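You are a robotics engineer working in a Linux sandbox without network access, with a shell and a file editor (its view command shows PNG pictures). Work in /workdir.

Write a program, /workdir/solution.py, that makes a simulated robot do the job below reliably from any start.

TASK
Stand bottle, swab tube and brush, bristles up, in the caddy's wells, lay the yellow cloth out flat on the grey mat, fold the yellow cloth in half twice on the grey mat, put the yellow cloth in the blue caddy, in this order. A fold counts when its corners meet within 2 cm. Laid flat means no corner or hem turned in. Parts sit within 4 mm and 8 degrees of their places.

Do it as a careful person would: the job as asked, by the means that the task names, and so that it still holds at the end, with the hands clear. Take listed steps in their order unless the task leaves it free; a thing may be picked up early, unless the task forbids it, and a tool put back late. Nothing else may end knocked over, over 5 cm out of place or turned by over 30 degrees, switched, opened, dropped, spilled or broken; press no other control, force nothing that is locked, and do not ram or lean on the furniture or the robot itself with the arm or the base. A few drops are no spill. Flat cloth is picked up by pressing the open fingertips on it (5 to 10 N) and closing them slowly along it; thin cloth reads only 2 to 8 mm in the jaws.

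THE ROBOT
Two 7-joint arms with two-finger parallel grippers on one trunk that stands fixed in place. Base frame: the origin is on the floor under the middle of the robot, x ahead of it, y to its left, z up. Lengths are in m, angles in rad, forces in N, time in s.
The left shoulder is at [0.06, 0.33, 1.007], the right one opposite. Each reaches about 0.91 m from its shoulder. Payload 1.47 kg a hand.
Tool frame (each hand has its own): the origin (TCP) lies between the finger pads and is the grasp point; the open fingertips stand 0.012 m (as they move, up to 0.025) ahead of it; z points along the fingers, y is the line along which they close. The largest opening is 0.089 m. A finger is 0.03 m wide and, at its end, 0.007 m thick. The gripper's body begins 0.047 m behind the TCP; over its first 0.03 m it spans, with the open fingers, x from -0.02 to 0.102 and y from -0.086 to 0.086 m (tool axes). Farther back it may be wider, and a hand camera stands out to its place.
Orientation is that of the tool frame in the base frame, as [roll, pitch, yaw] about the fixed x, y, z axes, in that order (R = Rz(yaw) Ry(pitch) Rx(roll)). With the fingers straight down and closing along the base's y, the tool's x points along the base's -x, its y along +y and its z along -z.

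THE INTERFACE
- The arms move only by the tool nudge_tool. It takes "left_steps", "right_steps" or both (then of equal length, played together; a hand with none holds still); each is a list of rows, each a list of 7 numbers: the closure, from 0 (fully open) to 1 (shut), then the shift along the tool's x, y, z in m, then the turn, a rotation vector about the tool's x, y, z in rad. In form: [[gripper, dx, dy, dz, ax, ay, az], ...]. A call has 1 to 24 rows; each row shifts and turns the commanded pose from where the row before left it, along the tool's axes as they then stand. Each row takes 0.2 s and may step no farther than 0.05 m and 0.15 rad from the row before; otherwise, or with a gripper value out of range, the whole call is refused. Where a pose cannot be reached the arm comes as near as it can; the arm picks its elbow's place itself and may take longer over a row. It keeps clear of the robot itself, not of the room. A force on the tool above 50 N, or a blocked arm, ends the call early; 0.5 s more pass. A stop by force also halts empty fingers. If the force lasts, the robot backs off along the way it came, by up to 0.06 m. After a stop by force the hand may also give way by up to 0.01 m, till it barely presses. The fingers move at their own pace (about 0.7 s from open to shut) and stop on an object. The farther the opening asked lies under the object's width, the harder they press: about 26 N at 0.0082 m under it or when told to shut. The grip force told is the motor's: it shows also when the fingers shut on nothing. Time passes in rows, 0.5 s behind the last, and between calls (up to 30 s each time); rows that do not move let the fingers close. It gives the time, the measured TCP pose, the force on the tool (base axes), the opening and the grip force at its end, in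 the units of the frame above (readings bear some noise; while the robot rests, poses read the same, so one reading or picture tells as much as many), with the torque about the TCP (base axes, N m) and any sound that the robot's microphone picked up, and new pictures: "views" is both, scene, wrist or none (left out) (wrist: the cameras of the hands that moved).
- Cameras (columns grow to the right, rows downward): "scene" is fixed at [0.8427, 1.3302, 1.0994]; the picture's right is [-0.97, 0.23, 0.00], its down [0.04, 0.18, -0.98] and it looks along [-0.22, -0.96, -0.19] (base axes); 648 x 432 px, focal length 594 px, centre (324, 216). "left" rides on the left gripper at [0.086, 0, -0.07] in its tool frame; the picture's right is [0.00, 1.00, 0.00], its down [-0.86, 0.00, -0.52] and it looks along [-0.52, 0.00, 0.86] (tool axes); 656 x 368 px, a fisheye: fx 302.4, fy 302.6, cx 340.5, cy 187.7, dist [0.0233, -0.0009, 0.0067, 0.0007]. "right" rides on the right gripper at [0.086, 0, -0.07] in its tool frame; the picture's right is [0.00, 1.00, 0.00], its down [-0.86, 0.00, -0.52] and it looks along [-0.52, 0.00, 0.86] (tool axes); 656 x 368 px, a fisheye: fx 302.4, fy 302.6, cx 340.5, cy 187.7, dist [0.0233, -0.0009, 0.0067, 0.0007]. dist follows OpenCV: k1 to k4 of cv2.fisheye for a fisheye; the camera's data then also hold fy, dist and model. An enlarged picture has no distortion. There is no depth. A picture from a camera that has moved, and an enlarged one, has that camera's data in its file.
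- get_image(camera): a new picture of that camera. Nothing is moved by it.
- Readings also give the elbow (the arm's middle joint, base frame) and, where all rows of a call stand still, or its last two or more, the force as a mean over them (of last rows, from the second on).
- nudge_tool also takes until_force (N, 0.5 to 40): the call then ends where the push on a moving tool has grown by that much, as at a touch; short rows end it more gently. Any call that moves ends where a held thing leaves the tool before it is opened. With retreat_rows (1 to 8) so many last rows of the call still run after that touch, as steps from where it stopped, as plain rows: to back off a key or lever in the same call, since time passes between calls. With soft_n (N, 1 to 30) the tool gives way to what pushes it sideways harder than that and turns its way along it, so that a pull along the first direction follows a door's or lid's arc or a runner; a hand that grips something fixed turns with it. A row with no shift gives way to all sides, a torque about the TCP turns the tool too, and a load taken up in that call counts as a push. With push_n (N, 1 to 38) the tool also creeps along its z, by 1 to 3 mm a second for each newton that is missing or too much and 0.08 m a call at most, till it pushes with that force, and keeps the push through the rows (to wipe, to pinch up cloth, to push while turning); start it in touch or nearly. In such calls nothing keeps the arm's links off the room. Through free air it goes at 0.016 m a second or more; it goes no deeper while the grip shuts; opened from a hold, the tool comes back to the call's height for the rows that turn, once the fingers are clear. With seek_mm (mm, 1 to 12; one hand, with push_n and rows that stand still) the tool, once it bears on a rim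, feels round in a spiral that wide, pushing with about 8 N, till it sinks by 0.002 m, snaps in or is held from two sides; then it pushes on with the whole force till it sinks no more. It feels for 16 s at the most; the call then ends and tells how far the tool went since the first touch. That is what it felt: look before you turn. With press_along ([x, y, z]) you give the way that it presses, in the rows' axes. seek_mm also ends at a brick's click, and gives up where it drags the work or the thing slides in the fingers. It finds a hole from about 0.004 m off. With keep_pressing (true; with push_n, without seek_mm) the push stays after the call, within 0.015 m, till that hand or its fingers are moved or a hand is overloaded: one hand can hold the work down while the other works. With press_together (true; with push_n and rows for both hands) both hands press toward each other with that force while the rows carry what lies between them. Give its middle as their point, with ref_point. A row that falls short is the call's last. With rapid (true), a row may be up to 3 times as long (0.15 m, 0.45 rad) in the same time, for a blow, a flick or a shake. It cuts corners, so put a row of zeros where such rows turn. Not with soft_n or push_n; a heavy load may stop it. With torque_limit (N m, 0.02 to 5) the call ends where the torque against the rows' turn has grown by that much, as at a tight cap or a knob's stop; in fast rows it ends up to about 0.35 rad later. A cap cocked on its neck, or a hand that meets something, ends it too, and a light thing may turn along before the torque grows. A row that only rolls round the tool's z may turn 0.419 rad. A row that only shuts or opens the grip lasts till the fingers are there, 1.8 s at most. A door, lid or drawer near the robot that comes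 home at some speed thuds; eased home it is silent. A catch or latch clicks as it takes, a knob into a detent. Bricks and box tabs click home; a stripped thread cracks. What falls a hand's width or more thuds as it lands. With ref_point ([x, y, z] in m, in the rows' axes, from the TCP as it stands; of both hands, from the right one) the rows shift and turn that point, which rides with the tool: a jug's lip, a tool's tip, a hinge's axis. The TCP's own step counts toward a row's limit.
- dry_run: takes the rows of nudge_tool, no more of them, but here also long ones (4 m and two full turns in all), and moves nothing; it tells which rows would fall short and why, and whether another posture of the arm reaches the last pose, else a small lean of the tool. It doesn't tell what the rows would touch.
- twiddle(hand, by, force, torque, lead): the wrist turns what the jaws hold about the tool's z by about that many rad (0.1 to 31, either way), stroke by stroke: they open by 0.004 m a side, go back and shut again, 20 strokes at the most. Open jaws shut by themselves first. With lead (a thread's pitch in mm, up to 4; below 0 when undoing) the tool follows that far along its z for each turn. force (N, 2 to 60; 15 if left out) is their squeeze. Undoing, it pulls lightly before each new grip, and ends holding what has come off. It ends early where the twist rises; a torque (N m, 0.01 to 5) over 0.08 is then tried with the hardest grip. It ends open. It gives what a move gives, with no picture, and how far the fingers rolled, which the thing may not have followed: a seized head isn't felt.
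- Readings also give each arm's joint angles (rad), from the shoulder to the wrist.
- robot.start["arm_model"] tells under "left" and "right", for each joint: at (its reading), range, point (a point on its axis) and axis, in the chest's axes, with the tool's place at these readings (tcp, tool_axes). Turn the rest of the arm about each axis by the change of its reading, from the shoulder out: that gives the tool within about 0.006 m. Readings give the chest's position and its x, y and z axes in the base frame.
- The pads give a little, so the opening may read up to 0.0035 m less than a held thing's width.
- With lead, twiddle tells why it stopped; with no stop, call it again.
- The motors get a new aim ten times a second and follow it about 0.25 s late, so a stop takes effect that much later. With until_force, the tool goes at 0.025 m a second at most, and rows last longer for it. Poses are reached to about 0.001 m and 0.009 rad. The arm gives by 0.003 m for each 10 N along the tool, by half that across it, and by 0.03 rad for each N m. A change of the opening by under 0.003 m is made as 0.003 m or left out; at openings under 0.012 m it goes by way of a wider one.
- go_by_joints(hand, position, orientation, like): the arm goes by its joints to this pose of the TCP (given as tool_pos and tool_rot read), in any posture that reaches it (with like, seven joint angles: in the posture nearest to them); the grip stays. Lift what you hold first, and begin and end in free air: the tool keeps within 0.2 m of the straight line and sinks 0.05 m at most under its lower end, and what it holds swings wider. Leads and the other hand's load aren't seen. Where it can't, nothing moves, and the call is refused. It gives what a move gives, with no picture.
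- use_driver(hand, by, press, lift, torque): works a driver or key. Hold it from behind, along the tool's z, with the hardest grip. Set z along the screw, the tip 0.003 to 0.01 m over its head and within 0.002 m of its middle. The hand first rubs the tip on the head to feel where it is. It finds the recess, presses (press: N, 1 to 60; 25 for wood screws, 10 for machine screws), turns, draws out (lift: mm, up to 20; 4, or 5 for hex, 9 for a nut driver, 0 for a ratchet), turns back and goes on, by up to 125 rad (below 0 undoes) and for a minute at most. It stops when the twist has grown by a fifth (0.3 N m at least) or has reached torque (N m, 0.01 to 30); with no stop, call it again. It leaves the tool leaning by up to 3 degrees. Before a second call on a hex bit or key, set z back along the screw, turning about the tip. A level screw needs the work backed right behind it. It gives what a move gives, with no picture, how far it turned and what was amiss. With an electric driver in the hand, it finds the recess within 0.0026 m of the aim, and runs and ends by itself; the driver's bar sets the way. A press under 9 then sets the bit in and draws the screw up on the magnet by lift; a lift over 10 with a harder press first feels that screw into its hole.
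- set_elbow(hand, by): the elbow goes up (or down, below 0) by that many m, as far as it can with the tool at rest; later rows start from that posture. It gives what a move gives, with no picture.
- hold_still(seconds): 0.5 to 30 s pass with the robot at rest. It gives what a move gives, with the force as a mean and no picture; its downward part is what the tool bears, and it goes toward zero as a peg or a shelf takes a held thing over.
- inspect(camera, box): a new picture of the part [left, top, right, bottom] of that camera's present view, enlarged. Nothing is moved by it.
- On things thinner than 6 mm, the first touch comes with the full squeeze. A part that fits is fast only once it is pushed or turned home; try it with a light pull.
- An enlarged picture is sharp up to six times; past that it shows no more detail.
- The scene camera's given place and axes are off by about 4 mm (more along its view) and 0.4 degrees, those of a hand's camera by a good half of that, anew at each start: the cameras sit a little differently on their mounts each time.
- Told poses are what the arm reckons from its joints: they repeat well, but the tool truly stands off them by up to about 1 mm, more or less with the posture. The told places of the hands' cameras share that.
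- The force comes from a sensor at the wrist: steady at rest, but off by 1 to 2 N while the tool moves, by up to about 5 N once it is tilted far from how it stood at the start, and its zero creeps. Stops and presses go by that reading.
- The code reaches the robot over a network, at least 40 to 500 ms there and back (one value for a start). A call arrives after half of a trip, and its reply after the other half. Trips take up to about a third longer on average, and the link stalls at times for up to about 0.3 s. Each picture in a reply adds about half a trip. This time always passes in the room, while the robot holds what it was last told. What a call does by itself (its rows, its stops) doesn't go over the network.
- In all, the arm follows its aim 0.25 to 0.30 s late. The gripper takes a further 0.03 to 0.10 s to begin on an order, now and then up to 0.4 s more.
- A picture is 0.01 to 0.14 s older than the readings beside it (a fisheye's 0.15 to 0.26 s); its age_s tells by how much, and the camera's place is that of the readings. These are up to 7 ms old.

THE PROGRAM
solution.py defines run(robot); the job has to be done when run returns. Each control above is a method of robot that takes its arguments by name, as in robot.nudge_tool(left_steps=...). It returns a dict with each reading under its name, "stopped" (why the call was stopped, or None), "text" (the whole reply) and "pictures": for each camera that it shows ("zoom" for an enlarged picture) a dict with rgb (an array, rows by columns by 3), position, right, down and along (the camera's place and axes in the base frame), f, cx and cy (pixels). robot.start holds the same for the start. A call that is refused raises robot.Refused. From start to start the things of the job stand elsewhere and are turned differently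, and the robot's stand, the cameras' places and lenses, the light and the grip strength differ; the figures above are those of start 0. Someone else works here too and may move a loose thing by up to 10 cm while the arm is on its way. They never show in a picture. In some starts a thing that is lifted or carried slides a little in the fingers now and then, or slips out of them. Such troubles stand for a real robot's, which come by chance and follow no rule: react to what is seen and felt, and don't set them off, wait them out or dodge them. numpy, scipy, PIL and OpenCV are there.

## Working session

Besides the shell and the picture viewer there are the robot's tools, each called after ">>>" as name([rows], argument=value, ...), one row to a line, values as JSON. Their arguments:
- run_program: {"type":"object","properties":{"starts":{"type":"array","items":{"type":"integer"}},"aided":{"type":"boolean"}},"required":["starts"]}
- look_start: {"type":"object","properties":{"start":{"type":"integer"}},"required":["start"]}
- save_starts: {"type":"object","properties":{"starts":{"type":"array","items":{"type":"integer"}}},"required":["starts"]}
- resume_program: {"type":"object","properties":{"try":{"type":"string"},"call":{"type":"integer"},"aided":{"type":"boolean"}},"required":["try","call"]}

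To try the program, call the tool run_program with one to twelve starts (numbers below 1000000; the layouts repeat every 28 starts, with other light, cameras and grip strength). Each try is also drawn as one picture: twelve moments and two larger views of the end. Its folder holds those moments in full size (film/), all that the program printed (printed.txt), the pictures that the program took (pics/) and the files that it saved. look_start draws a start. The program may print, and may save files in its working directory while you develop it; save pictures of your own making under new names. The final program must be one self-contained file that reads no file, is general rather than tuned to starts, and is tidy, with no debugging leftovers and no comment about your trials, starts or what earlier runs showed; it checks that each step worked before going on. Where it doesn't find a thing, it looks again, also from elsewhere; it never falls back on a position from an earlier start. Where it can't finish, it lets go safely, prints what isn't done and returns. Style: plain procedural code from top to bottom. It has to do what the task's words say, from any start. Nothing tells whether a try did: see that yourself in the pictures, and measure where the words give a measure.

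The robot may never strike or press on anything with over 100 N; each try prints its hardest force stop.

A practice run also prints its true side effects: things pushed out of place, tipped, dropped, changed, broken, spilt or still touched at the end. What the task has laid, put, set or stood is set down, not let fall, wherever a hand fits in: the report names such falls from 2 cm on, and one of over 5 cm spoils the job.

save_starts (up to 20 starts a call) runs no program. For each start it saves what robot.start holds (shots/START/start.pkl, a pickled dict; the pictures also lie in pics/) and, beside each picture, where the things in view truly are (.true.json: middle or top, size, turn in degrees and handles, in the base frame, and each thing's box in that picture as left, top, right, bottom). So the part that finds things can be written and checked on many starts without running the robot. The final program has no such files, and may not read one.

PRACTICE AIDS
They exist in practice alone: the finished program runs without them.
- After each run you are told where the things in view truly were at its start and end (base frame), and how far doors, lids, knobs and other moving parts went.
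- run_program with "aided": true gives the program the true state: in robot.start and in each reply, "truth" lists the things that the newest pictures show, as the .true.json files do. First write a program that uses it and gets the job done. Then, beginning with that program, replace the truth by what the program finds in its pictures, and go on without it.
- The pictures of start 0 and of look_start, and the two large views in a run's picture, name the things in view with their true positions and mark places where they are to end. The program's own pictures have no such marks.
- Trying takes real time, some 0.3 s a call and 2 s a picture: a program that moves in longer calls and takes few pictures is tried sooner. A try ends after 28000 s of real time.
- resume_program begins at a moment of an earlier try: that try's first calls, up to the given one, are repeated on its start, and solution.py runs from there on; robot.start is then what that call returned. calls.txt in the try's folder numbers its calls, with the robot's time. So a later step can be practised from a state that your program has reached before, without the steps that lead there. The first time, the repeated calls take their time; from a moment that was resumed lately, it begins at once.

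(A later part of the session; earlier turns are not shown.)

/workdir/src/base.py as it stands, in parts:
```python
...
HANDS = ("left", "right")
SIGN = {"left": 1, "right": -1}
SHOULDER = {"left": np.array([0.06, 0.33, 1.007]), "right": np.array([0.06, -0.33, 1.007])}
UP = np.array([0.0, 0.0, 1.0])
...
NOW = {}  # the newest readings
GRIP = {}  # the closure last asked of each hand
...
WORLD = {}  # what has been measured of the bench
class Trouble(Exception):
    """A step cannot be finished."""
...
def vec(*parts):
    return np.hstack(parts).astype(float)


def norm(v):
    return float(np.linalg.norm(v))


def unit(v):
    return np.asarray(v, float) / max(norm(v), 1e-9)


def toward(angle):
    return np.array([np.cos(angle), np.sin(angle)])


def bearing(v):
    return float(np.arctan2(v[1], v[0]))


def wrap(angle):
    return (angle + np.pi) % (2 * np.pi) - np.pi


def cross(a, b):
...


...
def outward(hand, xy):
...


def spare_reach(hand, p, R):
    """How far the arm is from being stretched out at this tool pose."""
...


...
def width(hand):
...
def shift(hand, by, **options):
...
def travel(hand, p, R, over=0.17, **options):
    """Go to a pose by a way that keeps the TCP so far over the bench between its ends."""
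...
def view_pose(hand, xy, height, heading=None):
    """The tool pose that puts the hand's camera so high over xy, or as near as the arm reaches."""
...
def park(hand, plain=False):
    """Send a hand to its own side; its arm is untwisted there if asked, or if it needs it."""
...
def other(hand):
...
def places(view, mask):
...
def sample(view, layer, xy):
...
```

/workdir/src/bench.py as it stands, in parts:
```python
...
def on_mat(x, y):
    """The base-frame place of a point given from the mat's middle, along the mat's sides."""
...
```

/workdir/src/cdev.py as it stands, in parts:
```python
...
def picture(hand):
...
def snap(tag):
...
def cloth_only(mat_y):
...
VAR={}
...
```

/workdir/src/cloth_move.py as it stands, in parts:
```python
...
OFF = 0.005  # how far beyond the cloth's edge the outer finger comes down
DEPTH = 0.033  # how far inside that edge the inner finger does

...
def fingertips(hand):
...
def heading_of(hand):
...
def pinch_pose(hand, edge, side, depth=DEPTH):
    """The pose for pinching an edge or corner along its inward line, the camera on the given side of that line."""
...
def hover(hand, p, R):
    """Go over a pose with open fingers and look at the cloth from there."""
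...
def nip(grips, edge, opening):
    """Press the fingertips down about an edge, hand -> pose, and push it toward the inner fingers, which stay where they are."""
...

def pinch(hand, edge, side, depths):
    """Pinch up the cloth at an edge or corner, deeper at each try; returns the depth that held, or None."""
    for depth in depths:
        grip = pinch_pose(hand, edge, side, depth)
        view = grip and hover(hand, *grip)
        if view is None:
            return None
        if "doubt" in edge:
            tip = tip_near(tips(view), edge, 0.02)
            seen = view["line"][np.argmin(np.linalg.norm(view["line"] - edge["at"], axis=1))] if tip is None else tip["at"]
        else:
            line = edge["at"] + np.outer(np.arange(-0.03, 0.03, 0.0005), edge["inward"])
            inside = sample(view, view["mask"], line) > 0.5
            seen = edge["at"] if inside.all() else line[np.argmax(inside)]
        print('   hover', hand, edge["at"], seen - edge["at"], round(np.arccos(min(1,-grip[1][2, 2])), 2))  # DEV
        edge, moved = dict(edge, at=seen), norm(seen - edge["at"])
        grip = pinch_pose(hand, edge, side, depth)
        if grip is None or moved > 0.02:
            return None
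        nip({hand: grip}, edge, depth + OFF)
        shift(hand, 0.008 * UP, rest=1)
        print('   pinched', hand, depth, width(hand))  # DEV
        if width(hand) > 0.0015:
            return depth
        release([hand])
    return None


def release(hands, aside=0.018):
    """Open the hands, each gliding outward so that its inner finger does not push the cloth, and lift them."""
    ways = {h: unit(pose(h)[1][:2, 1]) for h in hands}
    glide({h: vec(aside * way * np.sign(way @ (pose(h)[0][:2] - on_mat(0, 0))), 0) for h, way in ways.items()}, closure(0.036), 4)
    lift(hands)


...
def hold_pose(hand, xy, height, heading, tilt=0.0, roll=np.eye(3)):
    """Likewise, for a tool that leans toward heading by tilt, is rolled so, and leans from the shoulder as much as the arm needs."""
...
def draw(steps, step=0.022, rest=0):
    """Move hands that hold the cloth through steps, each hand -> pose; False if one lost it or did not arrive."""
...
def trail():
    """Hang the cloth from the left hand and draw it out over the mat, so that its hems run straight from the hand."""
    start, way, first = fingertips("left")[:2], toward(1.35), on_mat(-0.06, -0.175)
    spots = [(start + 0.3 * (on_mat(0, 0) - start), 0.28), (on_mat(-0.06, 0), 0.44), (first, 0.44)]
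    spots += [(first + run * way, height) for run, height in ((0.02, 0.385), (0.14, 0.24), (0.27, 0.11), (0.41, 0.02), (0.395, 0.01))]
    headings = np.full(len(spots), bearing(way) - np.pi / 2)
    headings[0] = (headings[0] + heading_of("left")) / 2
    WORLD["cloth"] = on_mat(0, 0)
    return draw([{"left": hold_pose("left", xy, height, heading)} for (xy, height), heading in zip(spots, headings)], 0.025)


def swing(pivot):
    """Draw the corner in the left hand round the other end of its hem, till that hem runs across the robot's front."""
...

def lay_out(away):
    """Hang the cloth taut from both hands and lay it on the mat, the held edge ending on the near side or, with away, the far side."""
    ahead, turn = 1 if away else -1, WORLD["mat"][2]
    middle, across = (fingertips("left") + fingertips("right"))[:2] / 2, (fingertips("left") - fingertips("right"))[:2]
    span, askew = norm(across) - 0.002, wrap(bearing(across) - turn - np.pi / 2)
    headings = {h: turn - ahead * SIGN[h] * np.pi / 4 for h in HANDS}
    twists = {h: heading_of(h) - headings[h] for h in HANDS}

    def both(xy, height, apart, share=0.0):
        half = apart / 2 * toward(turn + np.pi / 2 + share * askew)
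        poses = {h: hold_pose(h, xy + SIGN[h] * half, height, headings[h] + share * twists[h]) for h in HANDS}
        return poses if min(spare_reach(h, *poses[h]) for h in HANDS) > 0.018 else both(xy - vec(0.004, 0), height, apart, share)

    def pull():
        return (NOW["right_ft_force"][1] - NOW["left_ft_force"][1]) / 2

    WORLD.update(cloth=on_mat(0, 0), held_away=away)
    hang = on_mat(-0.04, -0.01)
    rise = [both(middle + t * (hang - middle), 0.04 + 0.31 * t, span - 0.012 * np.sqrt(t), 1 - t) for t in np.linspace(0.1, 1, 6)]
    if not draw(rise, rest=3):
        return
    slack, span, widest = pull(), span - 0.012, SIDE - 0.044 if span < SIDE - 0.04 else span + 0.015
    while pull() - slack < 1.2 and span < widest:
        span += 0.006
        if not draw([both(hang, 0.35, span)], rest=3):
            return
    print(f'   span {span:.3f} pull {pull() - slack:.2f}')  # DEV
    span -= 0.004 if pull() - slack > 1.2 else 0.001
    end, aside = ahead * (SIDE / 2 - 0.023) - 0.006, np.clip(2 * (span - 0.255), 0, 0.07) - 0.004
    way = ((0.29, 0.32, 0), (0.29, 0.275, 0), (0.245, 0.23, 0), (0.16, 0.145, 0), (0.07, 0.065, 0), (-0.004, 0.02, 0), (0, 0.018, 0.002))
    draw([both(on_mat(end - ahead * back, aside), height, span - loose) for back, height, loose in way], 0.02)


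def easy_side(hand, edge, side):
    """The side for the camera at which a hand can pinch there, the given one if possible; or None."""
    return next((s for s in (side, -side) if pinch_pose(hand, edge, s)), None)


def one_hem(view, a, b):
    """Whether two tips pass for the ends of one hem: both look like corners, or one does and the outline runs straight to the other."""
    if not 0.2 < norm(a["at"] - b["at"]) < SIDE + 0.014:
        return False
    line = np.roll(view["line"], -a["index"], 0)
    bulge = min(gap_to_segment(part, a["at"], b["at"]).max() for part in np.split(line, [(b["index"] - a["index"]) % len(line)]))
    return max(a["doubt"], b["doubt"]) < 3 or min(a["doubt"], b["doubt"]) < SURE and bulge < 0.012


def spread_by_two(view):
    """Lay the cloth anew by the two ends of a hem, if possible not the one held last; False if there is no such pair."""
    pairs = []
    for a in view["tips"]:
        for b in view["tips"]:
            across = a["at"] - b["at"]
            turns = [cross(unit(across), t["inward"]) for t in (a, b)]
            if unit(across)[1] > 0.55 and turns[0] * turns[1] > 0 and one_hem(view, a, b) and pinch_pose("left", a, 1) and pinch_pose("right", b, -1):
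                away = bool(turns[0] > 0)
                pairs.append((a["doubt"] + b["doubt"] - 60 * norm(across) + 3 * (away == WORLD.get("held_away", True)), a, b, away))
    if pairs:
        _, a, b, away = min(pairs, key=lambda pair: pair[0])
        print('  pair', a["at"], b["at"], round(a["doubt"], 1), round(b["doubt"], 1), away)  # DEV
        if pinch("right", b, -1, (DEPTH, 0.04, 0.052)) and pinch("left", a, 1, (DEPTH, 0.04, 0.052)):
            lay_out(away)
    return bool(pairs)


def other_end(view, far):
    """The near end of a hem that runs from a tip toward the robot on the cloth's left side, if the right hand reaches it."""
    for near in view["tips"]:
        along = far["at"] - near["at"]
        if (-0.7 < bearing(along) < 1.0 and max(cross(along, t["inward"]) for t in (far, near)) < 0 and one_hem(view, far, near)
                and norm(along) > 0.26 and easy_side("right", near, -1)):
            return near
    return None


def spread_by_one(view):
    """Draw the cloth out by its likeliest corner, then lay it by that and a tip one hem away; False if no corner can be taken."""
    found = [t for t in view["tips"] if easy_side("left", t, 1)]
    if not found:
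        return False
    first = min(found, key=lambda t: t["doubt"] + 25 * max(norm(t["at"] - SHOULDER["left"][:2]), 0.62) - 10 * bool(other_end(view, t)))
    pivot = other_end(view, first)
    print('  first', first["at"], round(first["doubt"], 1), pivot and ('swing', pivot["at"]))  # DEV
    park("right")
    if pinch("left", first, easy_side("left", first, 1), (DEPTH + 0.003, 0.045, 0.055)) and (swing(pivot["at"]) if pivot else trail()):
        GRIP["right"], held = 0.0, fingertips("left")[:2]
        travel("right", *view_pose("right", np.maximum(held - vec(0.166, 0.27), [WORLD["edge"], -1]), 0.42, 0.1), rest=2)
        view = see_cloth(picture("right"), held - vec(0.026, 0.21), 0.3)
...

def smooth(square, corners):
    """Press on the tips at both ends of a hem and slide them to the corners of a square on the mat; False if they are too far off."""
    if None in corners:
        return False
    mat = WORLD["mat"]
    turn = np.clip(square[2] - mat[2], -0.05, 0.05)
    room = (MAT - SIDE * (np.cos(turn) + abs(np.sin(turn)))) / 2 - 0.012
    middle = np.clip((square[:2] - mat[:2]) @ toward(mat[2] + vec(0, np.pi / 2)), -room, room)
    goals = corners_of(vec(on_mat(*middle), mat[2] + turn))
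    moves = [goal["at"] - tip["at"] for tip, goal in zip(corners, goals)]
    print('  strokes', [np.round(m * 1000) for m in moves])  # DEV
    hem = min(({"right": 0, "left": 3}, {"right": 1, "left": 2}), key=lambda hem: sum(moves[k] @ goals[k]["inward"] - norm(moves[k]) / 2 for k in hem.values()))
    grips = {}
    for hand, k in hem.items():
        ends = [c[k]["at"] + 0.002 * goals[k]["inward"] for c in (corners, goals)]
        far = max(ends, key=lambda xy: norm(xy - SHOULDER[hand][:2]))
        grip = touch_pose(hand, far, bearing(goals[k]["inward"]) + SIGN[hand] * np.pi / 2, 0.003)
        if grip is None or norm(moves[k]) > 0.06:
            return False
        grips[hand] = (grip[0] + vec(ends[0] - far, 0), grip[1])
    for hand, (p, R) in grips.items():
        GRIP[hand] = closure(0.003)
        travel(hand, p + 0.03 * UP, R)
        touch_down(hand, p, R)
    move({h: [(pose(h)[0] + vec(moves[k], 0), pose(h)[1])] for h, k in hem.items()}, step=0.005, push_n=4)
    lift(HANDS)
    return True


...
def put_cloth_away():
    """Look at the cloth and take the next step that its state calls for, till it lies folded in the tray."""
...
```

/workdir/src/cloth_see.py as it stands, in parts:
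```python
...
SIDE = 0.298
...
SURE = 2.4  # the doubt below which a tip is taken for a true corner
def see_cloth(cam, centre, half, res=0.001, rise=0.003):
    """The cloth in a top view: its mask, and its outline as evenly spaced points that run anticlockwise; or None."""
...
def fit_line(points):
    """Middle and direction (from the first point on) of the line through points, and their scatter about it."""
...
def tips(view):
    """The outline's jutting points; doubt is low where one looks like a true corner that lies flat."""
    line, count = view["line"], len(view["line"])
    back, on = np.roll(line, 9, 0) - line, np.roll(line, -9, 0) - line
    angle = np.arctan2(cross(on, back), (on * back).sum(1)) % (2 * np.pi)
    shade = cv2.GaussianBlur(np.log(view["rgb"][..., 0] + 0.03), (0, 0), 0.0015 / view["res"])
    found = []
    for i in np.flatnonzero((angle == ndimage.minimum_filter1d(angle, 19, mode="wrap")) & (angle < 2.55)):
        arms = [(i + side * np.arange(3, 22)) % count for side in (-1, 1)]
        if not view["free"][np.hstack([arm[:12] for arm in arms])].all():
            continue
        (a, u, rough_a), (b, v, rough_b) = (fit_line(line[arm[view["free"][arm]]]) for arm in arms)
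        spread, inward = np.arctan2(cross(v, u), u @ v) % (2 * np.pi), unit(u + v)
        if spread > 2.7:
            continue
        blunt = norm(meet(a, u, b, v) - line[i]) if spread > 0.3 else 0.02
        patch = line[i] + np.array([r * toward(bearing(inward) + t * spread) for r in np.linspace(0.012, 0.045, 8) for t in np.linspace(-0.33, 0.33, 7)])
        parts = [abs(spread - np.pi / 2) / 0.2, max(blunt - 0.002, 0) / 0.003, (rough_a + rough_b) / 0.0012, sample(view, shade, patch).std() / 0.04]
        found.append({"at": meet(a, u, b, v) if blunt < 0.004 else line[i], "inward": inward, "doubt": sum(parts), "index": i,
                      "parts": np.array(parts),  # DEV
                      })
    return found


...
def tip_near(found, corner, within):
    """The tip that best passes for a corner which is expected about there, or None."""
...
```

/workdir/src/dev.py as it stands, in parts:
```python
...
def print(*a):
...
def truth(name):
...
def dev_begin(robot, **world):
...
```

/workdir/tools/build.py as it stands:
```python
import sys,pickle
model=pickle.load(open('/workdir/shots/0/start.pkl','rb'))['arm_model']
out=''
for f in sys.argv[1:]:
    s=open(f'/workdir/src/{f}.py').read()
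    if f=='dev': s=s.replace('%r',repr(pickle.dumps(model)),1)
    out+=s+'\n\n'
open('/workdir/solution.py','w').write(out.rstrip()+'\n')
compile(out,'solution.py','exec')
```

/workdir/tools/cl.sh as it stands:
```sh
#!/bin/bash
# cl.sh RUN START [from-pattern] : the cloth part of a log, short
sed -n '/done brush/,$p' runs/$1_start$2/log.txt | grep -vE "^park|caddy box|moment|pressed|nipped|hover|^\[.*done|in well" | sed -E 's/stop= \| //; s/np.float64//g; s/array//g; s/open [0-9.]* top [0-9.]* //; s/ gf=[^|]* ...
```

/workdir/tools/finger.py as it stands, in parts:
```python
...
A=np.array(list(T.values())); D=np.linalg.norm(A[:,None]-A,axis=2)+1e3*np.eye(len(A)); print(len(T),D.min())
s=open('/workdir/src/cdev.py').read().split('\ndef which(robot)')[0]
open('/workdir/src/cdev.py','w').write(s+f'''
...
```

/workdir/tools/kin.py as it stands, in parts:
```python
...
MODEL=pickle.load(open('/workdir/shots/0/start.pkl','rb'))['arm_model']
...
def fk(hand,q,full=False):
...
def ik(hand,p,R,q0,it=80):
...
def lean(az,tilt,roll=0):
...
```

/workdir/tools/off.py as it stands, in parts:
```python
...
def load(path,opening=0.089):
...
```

View /workdir/out/t.jpg

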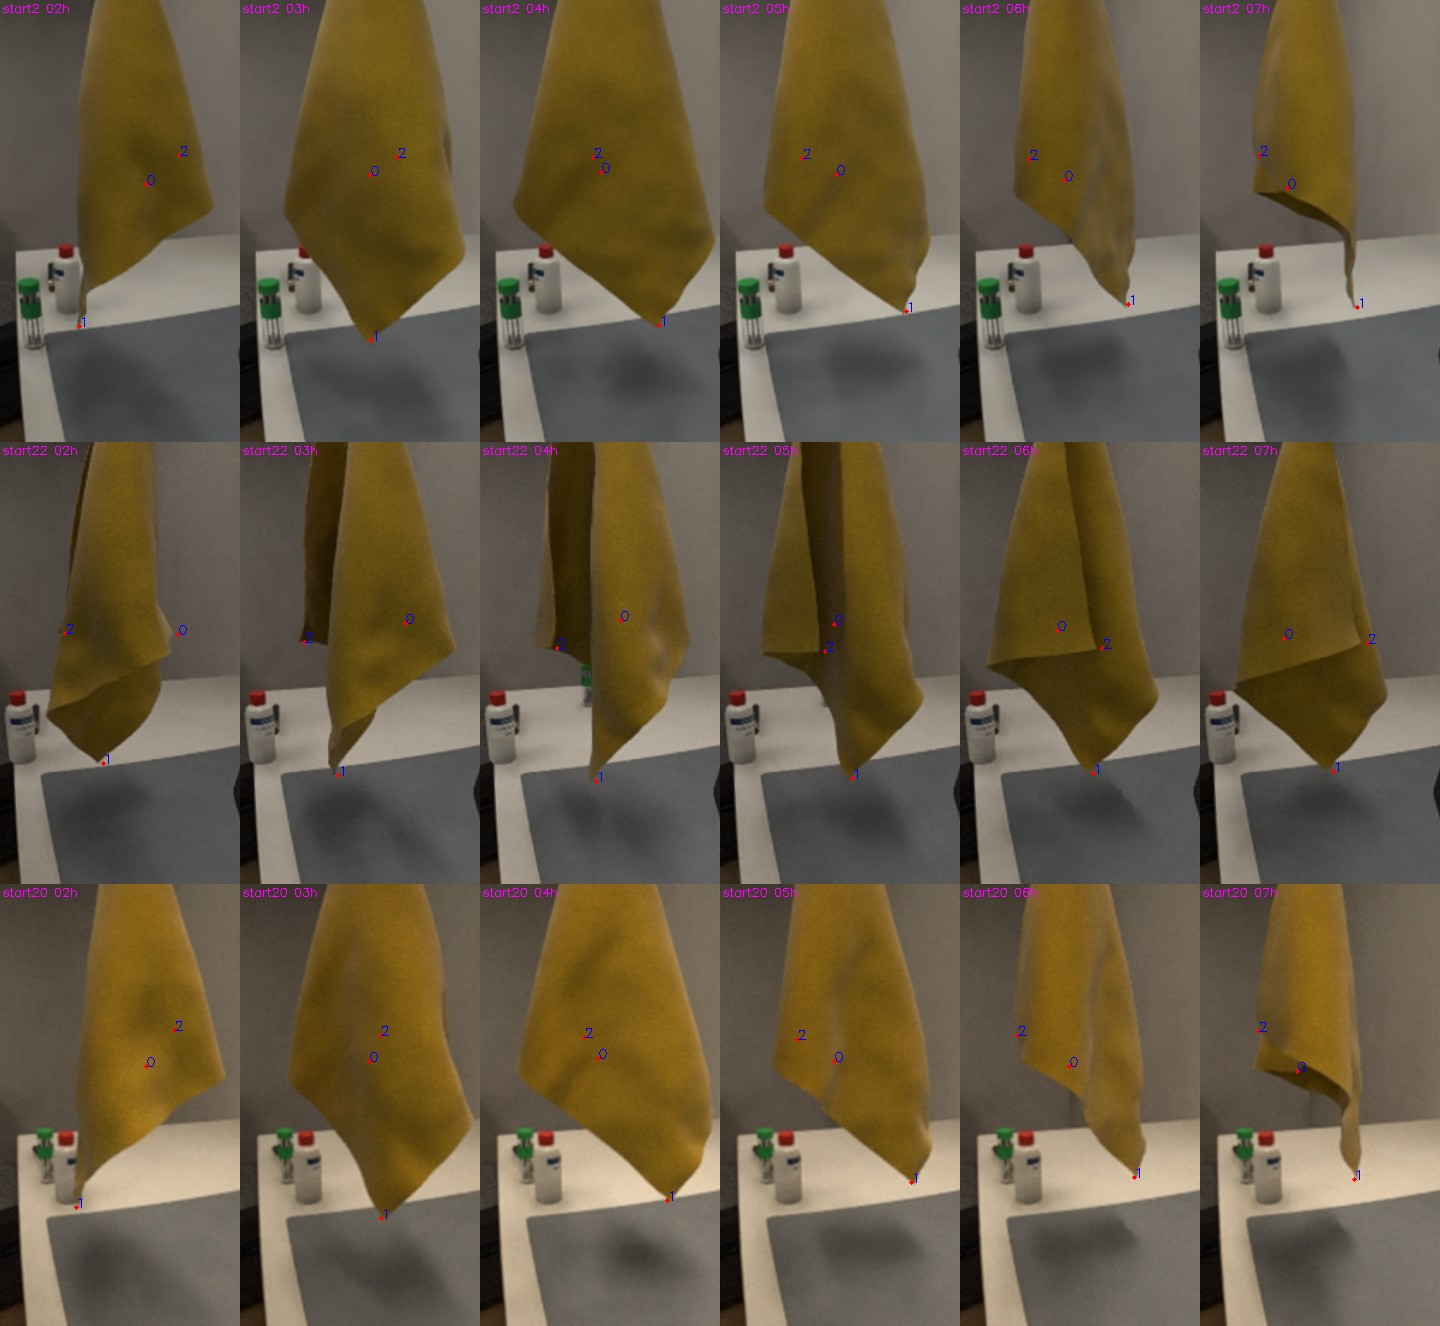

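```bash
cd /workdir && cat tools/kin.py && python3 - <<'E'
import pickle,numpy as np
np.set_printoptions(precision=3,suppress=True)
m=pickle.load(open('shots/0/start.pkl','rb'))['arm_model']
for h in m:
    if h in('left','right'):
        for j in m[h]['joints']: print(h,j)
E
grep -h "view" runs/072_start2/log.txt | cut -c1-300; grep -n "def obstacles" -A28 src/items.py; grep -n "def clearance" -A16 src/items.py; grep -n "ITEMS =" -A8 src/*.py | head -20
```

```text
import numpy as np, pickle
from scipy.spatial.transform import Rotation as Rot
from scipy.optimize import least_squares
MODEL=pickle.load(open('/workdir/shots/0/start.pkl','rb'))['arm_model']
CH=np.array([0,0,1.007])
def rv(v): return Rot.from_rotvec(v).as_matrix()
def fk(hand,q,full=False):
    m=MODEL[hand]; R=np.eye(3); t=np.zeros(3); pts=[]; axs=[]
    for i in range(7):
        a=np.array(m['axis'][i]); a=a/np.linalg.norm(a); p=np.array(m['point'][i])
        pts.append(R@p+t+CH); axs.append(R@a)
        Ri=rv(a*(q[i]-m['at'][i])); t=R@(p-Ri@p)+t; R=R@Ri
    P=R@np.array(m['tcp'])+t+CH; T=R@np.array(m['tool_axes']).T
    return (P,T,np.array(pts),np.array(axs)) if full else (P,T)
def ik(hand,p,R,q0,it=80):
    q=np.array(q0,float); rng=np.array(MODEL[hand]['range'])
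    for _ in range(it):
        P,T,pts,axs=fk(hand,q,True)
        e=np.r_[p-P,0.3*Rot.from_matrix(R@T.T).as_rotvec()]
        if np.linalg.norm(e)<1e-4: break
        J=np.vstack([np.cross(axs,P-pts).T,0.3*axs.T])
        dq=J.T@np.linalg.solve(J@J.T+1e-4*np.eye(6),e)
        q=np.clip(q+dq*min(1,0.3/np.abs(dq).max()),rng[:,0]+.03,rng[:,1]-.03)
    return q,np.linalg.norm(e)
def lean(az,tilt,roll=0):
    # az: direction the fingers lean to; roll 0: camera on the outer/upper side
    return rv([0,0,az])@rv([0,-tilt,0])@np.diag([1.,-1,-1])@rv([0,0,roll])
[39.6] view stop= | l p=[0.5981 0.1417 1.21  ] w=0.0021 gf=28.1 F=[0.3, -0.1, -0.4] | r p=[ 0.5362 -0.0877  0.9212] w=0.0889 gf=0.0 F=[-0.3, -0.3, 0.1]
120:def obstacles(name):
121-    posts = [np.array([[0, 0, 0, 0.0]]), WORLD["heap"]]
122-    for key, item in WORLD["things"].items():
123-        spec = ITEMS[key]
124-        for s in [] if key == name else np.linspace(0, spec["length"], 1 if item["stands"] else 9):
125-            top = item["foot"][2] + (spec["length"] if item["stands"] else spec["radius"])
126-            posts.append([vec((item["foot"] + s * item["axis"])[:2], spec["radius"], top)])
127-    middle, ahead = tray()
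128-    side = ahead[::-1] * [-1, 1]
129-    for t in np.linspace(-1, 1, 15):
130-        for a, b in ((t, -1), (t, 1), (-1, t), (1, t), (1.25, t), (1.5, t)):
131-            posts.append([vec(middle + 0.106 * (a * ahead + b * side), 0.004, WORLD["table"] + BLOCK)])
132-    return np.vstack(posts)
133-
134-
135-def hand_points(opening):
136-    """Points on the outside of the fingers, the gripper's body and its camera, in the tool frame."""
137-    half = opening / 2
138-    body = [[x, side * y, z] for side in (-1, 1) for x in (-0.015, 0, 0.015)
139-            for y, z in ((half, 0.024), (half + 0.008, 0.024), (half + 0.012, 0), (half + 0.025, -0.025), (half + 0.042, -0.047))]
140-    body += [[x, y, -0.047] for x in (0.03, 0.065, 0.102) for y in (-0.02, 0.02)]
141-    return np.array(body + [[-0.04, y, -0.09] for y in (-0.05, 0, 0.05)])
142-
143-
144-def clearance(p, R, opening, posts):
145-    """The least gap between the open hand and the posts."""
146-    points = p + hand_points(opening) @ R.T
147-    beside = np.linalg.norm(points[:, None, :2] - posts[:, :2], axis=2) - posts[:, 2]
148-    return float(np.maximum(beside, points[:, None, 2] - posts[:, 3]).min())
144:def clearance(p, R, opening, posts):
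145-    """The least gap between the open hand and the posts."""
146-    points = p + hand_points(opening) @ R.T
147-    beside = np.linalg.norm(points[:, None, :2] - posts[:, :2], axis=2) - posts[:, 2]
148-    return float(np.maximum(beside, points[:, None, 2] - posts[:, 3]).min())
149-
150-
151-def grip_pose(name, item, heading, tilt):
152-    spec, R = ITEMS[name], lean(heading, tilt)
153-    spot = item["foot"] + spec["hold"] * item["axis"]
154-    if item["stands"]:
155-        return spot - 0.006 * R[:, 2], R
156-    low = floor_at(spot) + max(0.0012, spec["radius"] - 0.012)
157-    return vec((spot - 0.02 * R[:, 2])[:2], low + tip_drop(R, 2 * spec["radius"])), R
158-
159-
160-def choose_grip(hand, name, item, upright):
src/items.py:4:ITEMS = {
src/items.py-5-    "bottle": {"well": 0, "radius": 0.02, "length": 0.101, "colour": "red", "mark": 0.093, "mark_radius": 0.0106, "hold": 0.066, "back": -0.25},
src/items.py-6-    "swab tube": {"well": 1, "radius": 0.0135, "length": 0.088, "colour": "green", "mark": 0.07, "mark_radius": 0.0127, "hold": 0.066, "back": -0.2},
src/items.py-7-    "brush": {"well": 2, "radius": 0.0075, "length": 0.128, "colour": "brown", "mark": 0.118, "mark_radius": 0.0065, "hold": 0.079, "back": 0.0},
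src/items.py-8-}
src/items.py-9-HANDLE = 0.094  # the length of the brush's black handle
src/items.py-10-WELL_DEPTH = 0.037
src/items.py-11-CLEAR = 0.022  # the room kept under a carried thing
src/items.py-12-Traceback (most recent call last):
  File "<stdin>", line 6, in <module>
KeyError: 'joints'
```

```bash
cd /workdir && python3 - <<'E'
import sys; sys.path.insert(0,'tools')
from kin import *
np.set_printoptions(precision=2,suppress=True,linewidth=200)
print(MODEL['right']['range'])
q=MODEL['right']['at']; P,T,pts,axs=fk('right',q,True); print(pts)
for hd in (0.5,0.9,1.4):
  for z in (0.9,1.0):
    for tilt in (1.57,1.9,2.2,2.36):
        q=np.array([-0.0,0.1,0,2.0,0,0.8,0]); 
        for s in np.linspace(0,1,12):
            R=lean(s*hd,0.545+s*(tilt-0.545)); p=np.array([0.5,-0.36,1.0])*(1-s)+s*np.array([0.62,0.08,z])
            q,e=ik('right',p,R,q)
        P,T,pts,axs=fk('right',q,True)
        print(hd,z,tilt,'err %.3f'%e,q,'elbow',pts[3],'wrist',pts[4],pts[6])
E
grep -h "park" runs/072_start2/log.txt; tail -12 runs/072_start2/calls.txt | cut -c1-200
```

```text
[[-3.05433, 3.05433], [-2.02458, 2.05949], [-3.05433, 3.05433], [-0.05236, 3.15905], [-3.05433, 3.05433], [-1.65806, 3.10669], [-3.05433, 3.05433]]
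[[ 0.06 -0.33  1.01]
 [ 0.06 -0.33  1.01]
 [ 0.09 -0.31  1.3 ]
 [ 0.13 -0.28  1.29]
 [ 0.4  -0.06  1.3 ]
 [ 0.4  -0.06  1.3 ]
 [ 0.46 -0.01  1.2 ]]
0.5 0.9 1.57 err 0.000 [ 0.22  1.14  0.67  1.83  0.04 -1.32 -0.61] elbow [ 0.33 -0.24  1.09] wrist [ 0.38 -0.    0.84] [0.49 0.01 0.9 ]
0.5 0.9 1.9 err 0.000 [ 0.44  1.33  0.39  1.5  -0.09 -1.56 -0.37] elbow [ 0.32 -0.19  1.03] wrist [0.42 0.   0.75] [0.5  0.01 0.85]
0.5 0.9 2.2 err 0.000 [ 0.88  1.67 -0.44  0.97  0.59 -1.56  0.14] elbow [ 0.26 -0.12  0.93] wrist [ 0.49 -0.    0.69] [0.51 0.02 0.81]
0.5 0.9 2.36 err 0.044 [ 1.01  2.03 -1.38  0.7   1.56 -1.3   0.26] elbow [ 0.24 -0.14  0.87] wrist [0.52 0.   0.7 ] [0.52 0.02 0.82]
0.5 1.0 1.57 err 0.000 [ 0.08  0.94  0.88  1.94  0.17 -1.22 -0.75] elbow [ 0.31 -0.27  1.15] wrist [0.38 0.01 0.94] [0.49 0.01 1.  ]
0.5 1.0 1.9 err 0.000 [ 0.31  1.08  0.56  1.71 -0.07 -1.49 -0.49] elbow [ 0.32 -0.22  1.1 ] wrist [0.42 0.01 0.86] [0.5  0.01 0.95]
0.5 1.0 2.2 err 0.005 [ 0.42  1.33  0.47  1.32 -0.23 -1.63 -0.41] elbow [ 0.32 -0.19  1.03] wrist [0.47 0.03 0.8 ] [0.51 0.02 0.91]
0.5 1.0 2.36 err 0.000 [ 0.92  1.53 -0.56  1.01  0.65 -1.58  0.19] elbow [ 0.26 -0.11  0.97] wrist [0.52 0.01 0.77] [0.53 0.03 0.89]
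0.9 0.9 1.57 err 0.000 [ 0.89  1.12 -0.58  1.75 -0.26 -1.38  0.58] elbow [ 0.26 -0.13  1.09] wrist [ 0.5  -0.14  0.84] [ 0.53 -0.04  0.9 ]
0.9 0.9 1.9 err 0.000 [ 0.77  1.36 -0.42  1.43 -0.06 -1.59  0.46] elbow [ 0.29 -0.14  1.02] wrist [ 0.52 -0.11  0.76] [ 0.53 -0.03  0.85]
0.9 0.9 2.2 err 0.000 [ 0.4   1.68  0.32  0.87 -0.62 -1.55  0.06] elbow [ 0.32 -0.2   0.92] wrist [ 0.53 -0.04  0.69] [ 0.54 -0.01  0.81]
0.9 0.9 2.36 err 0.034 [ 0.23  2.01  1.28  0.67 -1.59 -1.32 -0.08] elbow [ 0.3  -0.22  0.87] wrist [ 0.53 -0.02  0.69] [ 0.54 -0.01  0.82]
0.9 1.0 1.57 err 0.000 [ 1.    0.91 -0.75  1.85 -0.37 -1.28  0.71] elbow [ 0.23 -0.14  1.16] wrist [ 0.51 -0.14  0.94] [ 0.53 -0.04  1.  ]
0.9 1.0 1.9 err 0.000 [ 0.86  1.1  -0.53  1.64 -0.11 -1.53  0.55] elbow [ 0.26 -0.14  1.1 ] wrist [ 0.52 -0.11  0.86] [ 0.53 -0.03  0.95]
0.9 1.0 2.2 err 0.015 [ 0.7   1.32 -0.31  1.25 -0.04 -1.63  0.4 ] elbow [ 0.3  -0.15  1.03] wrist [ 0.54 -0.06  0.8 ] [ 0.55 -0.01  0.91]
0.9 1.0 2.36 err 0.000 [ 0.41  1.52  0.33  0.92 -0.56 -1.6   0.07] elbow [ 0.32 -0.2   0.97] wrist [ 0.55 -0.02  0.77] [ 0.55 -0.    0.89]
1.4 0.9 1.57 err 0.000 [ 2.53 -1.92 -1.63  1.82 -0.53  0.2  -1.4 ] elbow [ 0.31 -0.45  0.9 ] wrist [ 0.5  -0.15  0.89] [ 0.59 -0.07  0.9 ]
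1.4 0.9 1.9 err 0.000 [ 2.55 -1.99 -1.59  1.72  0.4   0.39 -2.34] elbow [ 0.31 -0.44  0.89] wrist [ 0.52 -0.16  0.87] [ 0.6  -0.06  0.85]
1.4 0.9 2.2 err 0.376 [ 3.02 -1.99 -2.28 -0.02 -1.59 -1.51  0.96] elbow [ 0.32 -0.32  0.86] wrist [ 0.64 -0.42  0.77] [ 0.61 -0.35  0.86]
1.4 0.9 2.36 err 0.284 [ 3.02 -1.91 -2.17  0.69 -1.69 -1.48  0.41] elbow [ 0.33 -0.32  0.88] wrist [ 0.61 -0.22  0.69] [ 0.59 -0.19  0.81]
1.4 1.0 1.57 err 0.000 [ 2.53 -1.64 -1.57  1.88 -0.23  0.13 -1.41] elbow [ 0.33 -0.45  0.99] wrist [ 0.5  -0.15  0.99] [ 0.59 -0.07  1.  ]
1.4 1.0 1.9 err 0.001 [ 2.56 -1.99 -1.42  1.84  0.05  0.23 -1.94] elbow [ 0.31 -0.43  0.89] wrist [ 0.51 -0.15  0.95] [ 0.6  -0.06  0.95]
1.4 1.0 2.2 err 0.000 [ 2.61 -1.99 -1.48  1.67  0.71  0.57 -2.57] elbow [ 0.32 -0.42  0.89] wrist [ 0.54 -0.15  0.91] [ 0.6  -0.04  0.91]
1.4 1.0 2.36 err 0.432 [ 3.02 -1.99 -1.81 -0.02 -1.76 -1.63  1.14] elbow [ 0.33 -0.31  0.88] wrist [ 0.63 -0.43  0.75] [ 0.6  -0.38  0.86]
park right [-0.375, -0.473, 0.302, 2.588, 0.37, 0.485, -0.347]
17 44.9 s nudge_tool
18 45.1 s get_image
19 48.7 s nudge_tool
20 48.9 s get_image
21 52.5 s nudge_tool
22 52.7 s get_image
23 56.3 s nudge_tool
24 56.5 s get_image
25 60.2 s nudge_tool
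26 60.4 s get_image
27 64.0 s nudge_tool
28 64.1 s get_image
```

```bash
cd /workdir && python3 - <<'E'
import re
s=open('src/cloth_see.py').read()
s=s.replace('"inward": inward, "doubt": sum(parts), "index": i,','"inward": inward, "spread": spread, "doubt": sum(parts), "index": i,')
open('src/cloth_see.py','w').write(s)
s=open('src/cloth_move.py').read()
def sub(a,b,new):
    global s
    i=s.index(a); j=s.index(b,i); s=s[:i]+new+s[j:]
s=s.replace('DEPTH = 0.033  # how far inside that edge the inner finger does','DEPTH = 0.041  # how far inside that edge the inner finger does\nHELD = {}  # how each hand is turned from the diagonal of the corner that it holds')
sub('def pinch(hand','def release(','''def hem_at(tip, which, along=0.02):
    """The edge so far from a tip, on the left (1) or right (-1) of its inward line. A pinch across the tip itself would crease it for good."""
    way = bearing(tip["inward"]) + which * tip["spread"] / 2
    return {"at": tip["at"] + along * toward(way), "inward": toward(way - which * np.pi / 2)}


def easy_hem(hand, tip, which, along=0.02):
    """The side of a tip on which a hand can pinch the hem, the given one if possible; or None."""
    return next((w for w in (which, -which) if pinch_pose(hand, hem_at(tip, w, along), SIGN[hand])), None)


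def pinch(hand, tip, which, along=0.02):
    """Pinch up a hem beside a tip, deeper at each try; False if it did not hold."""
    which = easy_hem(hand, tip, which, along)
    edge = hem_at(tip, which, along)
    for depth in (DEPTH, 0.05, 0.06):
        grip = pinch_pose(hand, edge, SIGN[hand], depth)
        view = grip and hover(hand, *grip)
        if view is None:
            return False
        seen = along < 0.04 and tip_near(tips(view), tip, 0.02)
        tip = seen or tip
        edge = hem_at(tip, which, along)
        line = edge["at"] + np.outer(np.arange(-0.02, 0.02, 0.0005), edge["inward"])
        first = np.argmax(sample(view, view["mask"], line) > 0.5)
        print('   hover', hand, which, edge["at"], bool(seen) and round(seen["doubt"], 1), line[first] - edge["at"], round(np.arccos(min(1,-grip[1][2, 2])), 2))  # DEV
        grip = first and pinch_pose(hand, dict(edge, at=line[first]), SIGN[hand], depth)
        if not grip:
            return False
        nip({hand: grip}, edge, depth + OFF)
        shift(hand, 0.008 * UP, rest=1)
        print('   pinched', hand, depth, width(hand), near_corner(fingertips(hand)))  # DEV
        if width(hand) > 0.0012:
            HELD[hand] = SIGN[hand] * np.pi / 2 - which * np.pi / 4
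            return True
        release([hand])
    return False


''')
s=s.replace("headings = np.full(len(spots), bearing(way) - np.pi / 2)","headings = np.full(len(spots), bearing(way) - np.pi + HELD[\"left\"])")
sub('def lay_out(away)','def one_hem','''def lay_out(away):
    """Hang the cloth taut from both hands and lay it on the mat, the held edge ending on the near side or, with away, the far side.

    If the hands turn out to hold more than one hem's length, the cloth hangs doubled and is always laid away.
    """
    turn = WORLD["mat"][2]
    middle, across = (fingertips("left") + fingertips("right"))[:2] / 2, (fingertips("left") - fingertips("right"))[:2]
    span, askew = norm(across) - 0.002, wrap(bearing(across) - turn - np.pi / 2)
    headings = {h: turn - SIGN[h] * np.pi * (0.75 if away else 0.25) + HELD[h] for h in HANDS}
    twists = {h: heading_of(h) - headings[h] for h in HANDS}

    def both(xy, height, apart, share=0.0):
        half = apart / 2 * toward(turn + np.pi / 2 + share * askew)
        poses = {h: hold_pose(h, xy + SIGN[h] * half, height, headings[h] + share * twists[h]) for h in HANDS}
        return poses if min(spare_reach(h, *poses[h]) for h in HANDS) > 0.018 else both(xy - vec(0.004, 0), height, apart, share)

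    def pull():
        return (NOW["right_ft_force"][1] - NOW["left_ft_force"][1]) / 2

    WORLD.update(cloth=on_mat(0, 0), held_away=away)
    hang = on_mat(-0.04, -0.01)
    rise = [both(middle + t * (hang - middle), 0.04 + 0.31 * t, span - 0.012 * np.sqrt(t), 1 - t) for t in np.linspace(0.1, 1, 6)]
    if not draw(rise, rest=3):
        return False
    slack, span = pull(), span - 0.012
    while pull() - slack < 1.0 and span < 0.34:
        span += 0.007
        if not draw([both(hang, 0.35, span)], rest=3):
            return False
    print(f'   span {span:.3f} pull {pull() - slack:.2f}', [near_corner(fingertips(h)) for h in HANDS])  # DEV
    side_view('hung', vec(hang, 0.95), 0.25)  # DEV
    span -= 0.004
    ahead = 1 if away or span > 0.275 else -1
    end, aside = ahead * (SIDE / 2 - 0.023) - 0.006, np.clip(span - 0.255, 0, 0.07) - 0.004
    way = ((0.29, 0.32, 0), (0.29, 0.275, 0), (0.245, 0.23, 0), (0.16, 0.145, 0), (0.07, 0.065, 0), (-0.004, 0.02, 0), (0, 0.018, 0.002))
    return draw([both(on_mat(end - ahead * back, aside), height, span - loose) for back, height, loose in way], 0.02)


''')
sub('def spread_by_two','def smooth(','''def spread_by_two(view):
    """Lay the cloth anew by the two ends of a hem, if possible not the one held last; False if there is no such pair."""
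    pairs = []
    for a in view["tips"]:
        for b in view["tips"]:
            across = a["at"] - b["at"]
            turns = [cross(unit(across), t["inward"]) for t in (a, b)]
            if unit(across)[1] > 0.55 and turns[0] * turns[1] > 0 and one_hem(view, a, b) and easy_hem("left", a, 1) and easy_hem("right", b, 1):
                away = bool(turns[0] > 0)
                pairs.append((a["doubt"] + b["doubt"] - 60 * norm(across) + 3 * (away == WORLD.get("held_away", True)), a, b, away))
    if pairs:
        _, a, b, away = min(pairs, key=lambda pair: pair[0])
        print('  pair', a["at"], b["at"], round(a["doubt"], 1), round(b["doubt"], 1), away)  # DEV
        if pinch("right", b, 1 if away else -1) and pinch("left", a, -1 if away else 1):
            lay_out(away)
    return bool(pairs)


def straight_side(view, tip):
    """The side of a tip on which the outline keeps straighter."""
    return min((1, -1), key=lambda which: fit_line(view["line"][(tip["index"] - which * np.arange(3, 55)) % len(view["line"])])[2])


def spread_by_one(view):
    """Draw the cloth out by its likeliest corner and, keeping hold of that, work toward a corner next to it; False if none can be taken.

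    Where no such corner shows, the cloth is laid by a hem near the opposite corner. It then falls in unequal halves, and one stands out.
    """
    found = [t for t in view["tips"] if easy_hem("left", t, 1)]
    if not found:
        return False
    first = min(found, key=lambda t: t["doubt"] + 25 * max(norm(t["at"] - SHOULDER["left"][:2]), 0.62))
    print('  first', first["at"], round(first["doubt"], 1))  # DEV
    park("right")
    going, laid = pinch("left", first, 1) and trail(), 0
    for _ in range(6):
        if not going or laid == 3:
            break
        GRIP["right"], held = 0.0, fingertips("left")[:2]
        travel("right", *view_pose("right", vec(WORLD["edge"] + 0.07, held[1] - 0.27), 0.45, 0.1), rest=2)
        view = see_cloth(picture("right"), vec(on_mat(0, 0)[0], held[1] - 0.18), 0.32)
        snap('k')  # DEV
        if view is None or view["area"] > 0.84 * SIDE ** 2:
            break
        found = tips(view)
        print('  kite', round(view["area"] / SIDE ** 2, 2), [(round(norm(t["at"] - held), 3), round(float(t["doubt"]), 1), near_corner(t["at"])) for t in found])  # DEV
        second = min((t for t in found if 0.225 < norm(t["at"] - held) < 0.295 and t["doubt"] < SURE), key=lambda t: t["doubt"], default=None)
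        far = max(found, key=lambda t: norm(t["at"] - held), default=None)
        if second and bearing(held - second["at"]) < 0.8:
            going = swing(second["at"])
            continue
        if second and easy_hem("right", second, 1):
            away = cross(held - second["at"], second["inward"]) > 0
            going = pinch("right", second, 1 if away else -1) and lay_out(away)
        else:
            going = (not laid and far and easy_hem("right", far, 1, 0.075) and pinch("right", far, straight_side(view, far), 0.075)
                     and lay_out(True))
        if going:
            release(["right"])
            laid += 1
    return True


def shake_out(view):
    """Lift the cloth by its top layer and put it down on the mat, so that it falls open in a new way."""
    depth = ndimage.distance_transform_edt(view["mask"])
    spots = places(view, depth > 0.6 * depth.max())[::40]
    for hand in HANDS:
        for xy in sorted(spots, key=lambda xy: norm(xy - spots.mean(0))):
            inward = toward(outward(hand, xy) - np.pi / 2)
            edge = {"at": xy - 0.02 * inward, "inward": inward}
            grip = pinch_pose(hand, edge, 1, 0.05)
            if grip:
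                park(other(hand))
                hover(hand, *grip)
                nip({hand: grip}, edge, 0.05 + OFF)
                HELD[hand] = np.pi / 2
                if draw([{hand: hold_pose(hand, fingertips(hand)[:2], 0.3, heading_of(hand))}]) and hand == "left":
                    trail()
                return
    raise Trouble("the yellow cloth is out of reach")


''')
open('src/cloth_move.py','w').write(s)
s=open('src/cdev.py').read()
s+='''

def near_corner(p):
    t=truth('cloth')
    if not t: return ''
    d=np.linalg.norm(np.array(t['own_corners'])[:,:len(p)]-p,axis=1)
    return f'c{d.argmin()}:{d.min()*1000:.0f}'
'''
open('src/cdev.py','w').write(s)
E
cat > src/c25.py <<'E'
def run(robot):
    dev_begin(robot); t0=_tm.time()
    cloth_only(0.08); VAR.update(limit=230,short=0.007)
    try:
        put_cloth_away()
    except Trouble as e:
        print('TROUBLE',e)
    print('real',_tm.time()-t0,NOW['time'])

_find_cloth=find_cloth
def find_cloth():
    if NOW['time']>VAR['limit']+60: raise Trouble('dev limit')
    return _find_cloth()
def fold_lengthwise(square): raise Trouble('FLAT')
_so=spread_by_one
def spread_by_one(view):
    if NOW['time']>VAR['limit']: raise Trouble('dev limit')
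    return _so(view)
def side_view(*a): pass
E
python3 tools/build.py base bench items cloth_see cloth_move dev cdev c25; sed -i 's#sed -n .\/done brush\/,$p. runs/$1_start$2/log.txt#(grep -q "done brush" runs/$1_start$2/log.txt \&\& sed -n "/done brush/,\\$p" runs/$1_start$2/log.txt || cat runs/$1_start$2/log.txt)#' tools/cl.sh; cat tools/cl.sh | head -3
```

```text
#!/bin/bash
# cl.sh RUN START [from-pattern] : the cloth part of a log, short
(grep -q "done brush" runs/$1_start$2/log.txt && sed -n "/done brush/,\$p" runs/$1_start$2/log.txt || cat runs/$1_start$2/log.txt) | grep -vE "^park|caddy box|moment|pressed|nipped|hover|^\[.*done|in well" | sed -E 's/stop= \| //; s/np.float64//g; s/array//g; s/open [0-9.]* top [0-9.]* //; s/ gf=[^|]*//g; s/0\.([0-9]{3})[0-9]+/.\1/g; s/  */ /g' | tr -d "'" | cut -c1-${3:-150}
```

>>> run_program(starts=[2,15,20,21], aided=true)

```text
start 2: the program ran to its end; ended at 316 s after 147 calls; force stops 0; side effects: none; picture: runs/073_start2/film.png
truly, at the start (base frame, m): flux cleaner bottle middle [0.576, 0.331, 0.79], turned -107.0 degrees; swab tube middle [0.517, 0.233, 0.784], turned -88.0 degrees; flux brush middle [0.563, 0.466, 0.747], turned 175.0 degrees; yellow cloth middle [0.773, 0.434, 0.76], its own corners [[0.787, 0.468, 0.741], [0.857, 0.396, 0.769], [0.834, 0.377, 0.784], [0.643, 0.454, 0.741]], 28% lying open; grey mat top [0.71, 0.08, 0.742], turned -90.0 degrees; blue caddy top [0.647, -0.24, 0.744], turned -90.0 degrees; blue caddy middle [0.675, -0.24, 0.76], turned -90.0 degrees
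truly, at the end (base frame, m): flux cleaner bottle middle [0.576, 0.331, 0.79], turned -107.0 degrees; swab tube middle [0.517, 0.233, 0.784], turned -88.0 degrees; flux brush middle [0.563, 0.466, 0.747], turned 175.0 degrees; yellow cloth middle [0.702, 0.065, 0.745], its own corners [[0.784, -0.079, 0.743], [0.567, -0.051, 0.754], [0.559, 0.206, 0.743], [0.824, 0.208, 0.745]], 89% lying open; grey mat top [0.71, 0.08, 0.742], turned -90.0 degrees; blue caddy top [0.647, -0.24, 0.744], turned -90.0 degrees; blue caddy middle [0.675, -0.24, 0.76], turned -90.0 degrees

start 15: the program ran to its end; ended at 308 s after 153 calls; force stops 0; side effects: none; picture: runs/073_start15/film.png
truly, at the start (base frame, m): flux cleaner bottle middle [0.559, 0.315, 0.79], turned -172.0 degrees; swab tube middle [0.637, 0.544, 0.784], turned -3.0 degrees; flux brush middle [0.547, 0.441, 0.747], turned 171.0 degrees; yellow cloth middle [0.788, 0.373, 0.755], its own corners [[0.828, 0.393, 0.741], [0.864, 0.334, 0.758], [0.84, 0.307, 0.767], [0.66, 0.429, 0.741]], 30% lying open; grey mat top [0.71, 0.08, 0.742], turned -90.0 degrees; blue caddy top [0.647, -0.24, 0.744], turned -90.0 degrees; blue caddy middle [0.675, -0.24, 0.76], turned -90.0 degrees
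truly, at the end (base frame, m): flux cleaner bottle middle [0.559, 0.315, 0.79], turned -172.0 degrees; swab tube middle [0.637, 0.544, 0.784], turned -3.0 degrees; flux brush middle [0.547, 0.441, 0.747], turned 171.0 degrees; yellow cloth middle [0.685, 0.066, 0.744], its own corners [[0.829, -0.076, 0.743], [0.56, -0.065, 0.743], [0.554, 0.192, 0.743], [0.834, 0.208, 0.746]], 97% lying open; grey mat top [0.71, 0.08, 0.742], turned -90.0 degrees; blue caddy top [0.647, -0.24, 0.744], turned -90.0 degrees; blue caddy middle [0.675, -0.24, 0.76], turned -90.0 degrees

start 20: the program ran to its end; ended at 299 s after 152 calls; force stops 0; side effects: none; picture: runs/073_start20/film.png
truly, at the start (base frame, m): flux cleaner bottle middle [0.569, 0.31, 0.79], turned 80.0 degrees; swab tube middle [0.545, 0.384, 0.784], turned -84.0 degrees; flux brush middle [0.545, 0.483, 0.747], turned -168.0 degrees; yellow cloth middle [0.749, 0.373, 0.76], its own corners [[0.779, 0.406, 0.741], [0.839, 0.322, 0.759], [0.807, 0.309, 0.748], [0.627, 0.417, 0.741]], 28% lying open; grey mat top [0.71, 0.08, 0.742], turned -90.0 degrees; blue caddy top [0.647, -0.24, 0.744], turned -90.0 degrees; blue caddy middle [0.675, -0.24, 0.76], turned -90.0 degrees
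truly, at the end (base frame, m): flux cleaner bottle middle [0.569, 0.31, 0.79], turned 80.0 degrees; swab tube middle [0.545, 0.384, 0.784], turned -84.0 degrees; flux brush middle [0.545, 0.483, 0.747], turned -168.0 degrees; yellow cloth middle [0.69, 0.096, 0.748], its own corners [[0.802, 0.194, 0.743], [0.83, -0.02, 0.754], [0.554, -0.03, 0.743], [0.607, 0.168, 0.743]], 76% lying open; grey mat top [0.71, 0.08, 0.742], turned -90.0 degrees; blue caddy top [0.647, -0.24, 0.744], turned -90.0 degrees; blue caddy middle [0.675, -0.24, 0.76], turned -90.0 degrees

start 21: the program ran to its end; ended at 268 s after 111 calls; force stops 0; side effects: none; picture: runs/073_start21/film.png
truly, at the start (base frame, m): flux cleaner bottle middle [0.544, 0.303, 0.79], turned -148.0 degrees; swab tube middle [0.524, 0.404, 0.784], turned 0.0 degrees; flux brush middle [0.562, 0.514, 0.747], turned -175.0 degrees; yellow cloth middle [0.754, 0.369, 0.758], its own corners [[0.78, 0.403, 0.741], [0.832, 0.339, 0.753], [0.798, 0.313, 0.786], [0.642, 0.447, 0.741]], 27% lying open; grey mat top [0.71, 0.08, 0.742], turned -90.0 degrees; blue caddy top [0.647, -0.24, 0.744], turned -90.0 degrees
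truly, at the end (base frame, m): flux cleaner bottle middle [0.544, 0.303, 0.79], turned -148.0 degrees; swab tube middle [0.524, 0.404, 0.784], turned 0.0 degrees; flux brush middle [0.562, 0.514, 0.747], turned -175.0 degrees; yellow cloth middle [0.726, 0.198, 0.756], its own corners [[0.735, 0.065, 0.743], [0.653, 0.177, 0.749], [0.668, 0.227, 0.756], [0.693, 0.098, 0.743]], 28% lying open; grey mat top [0.71, 0.08, 0.742], turned -90.0 degrees; blue caddy top [0.647, -0.24, 0.744], turned -90.0 degrees
```

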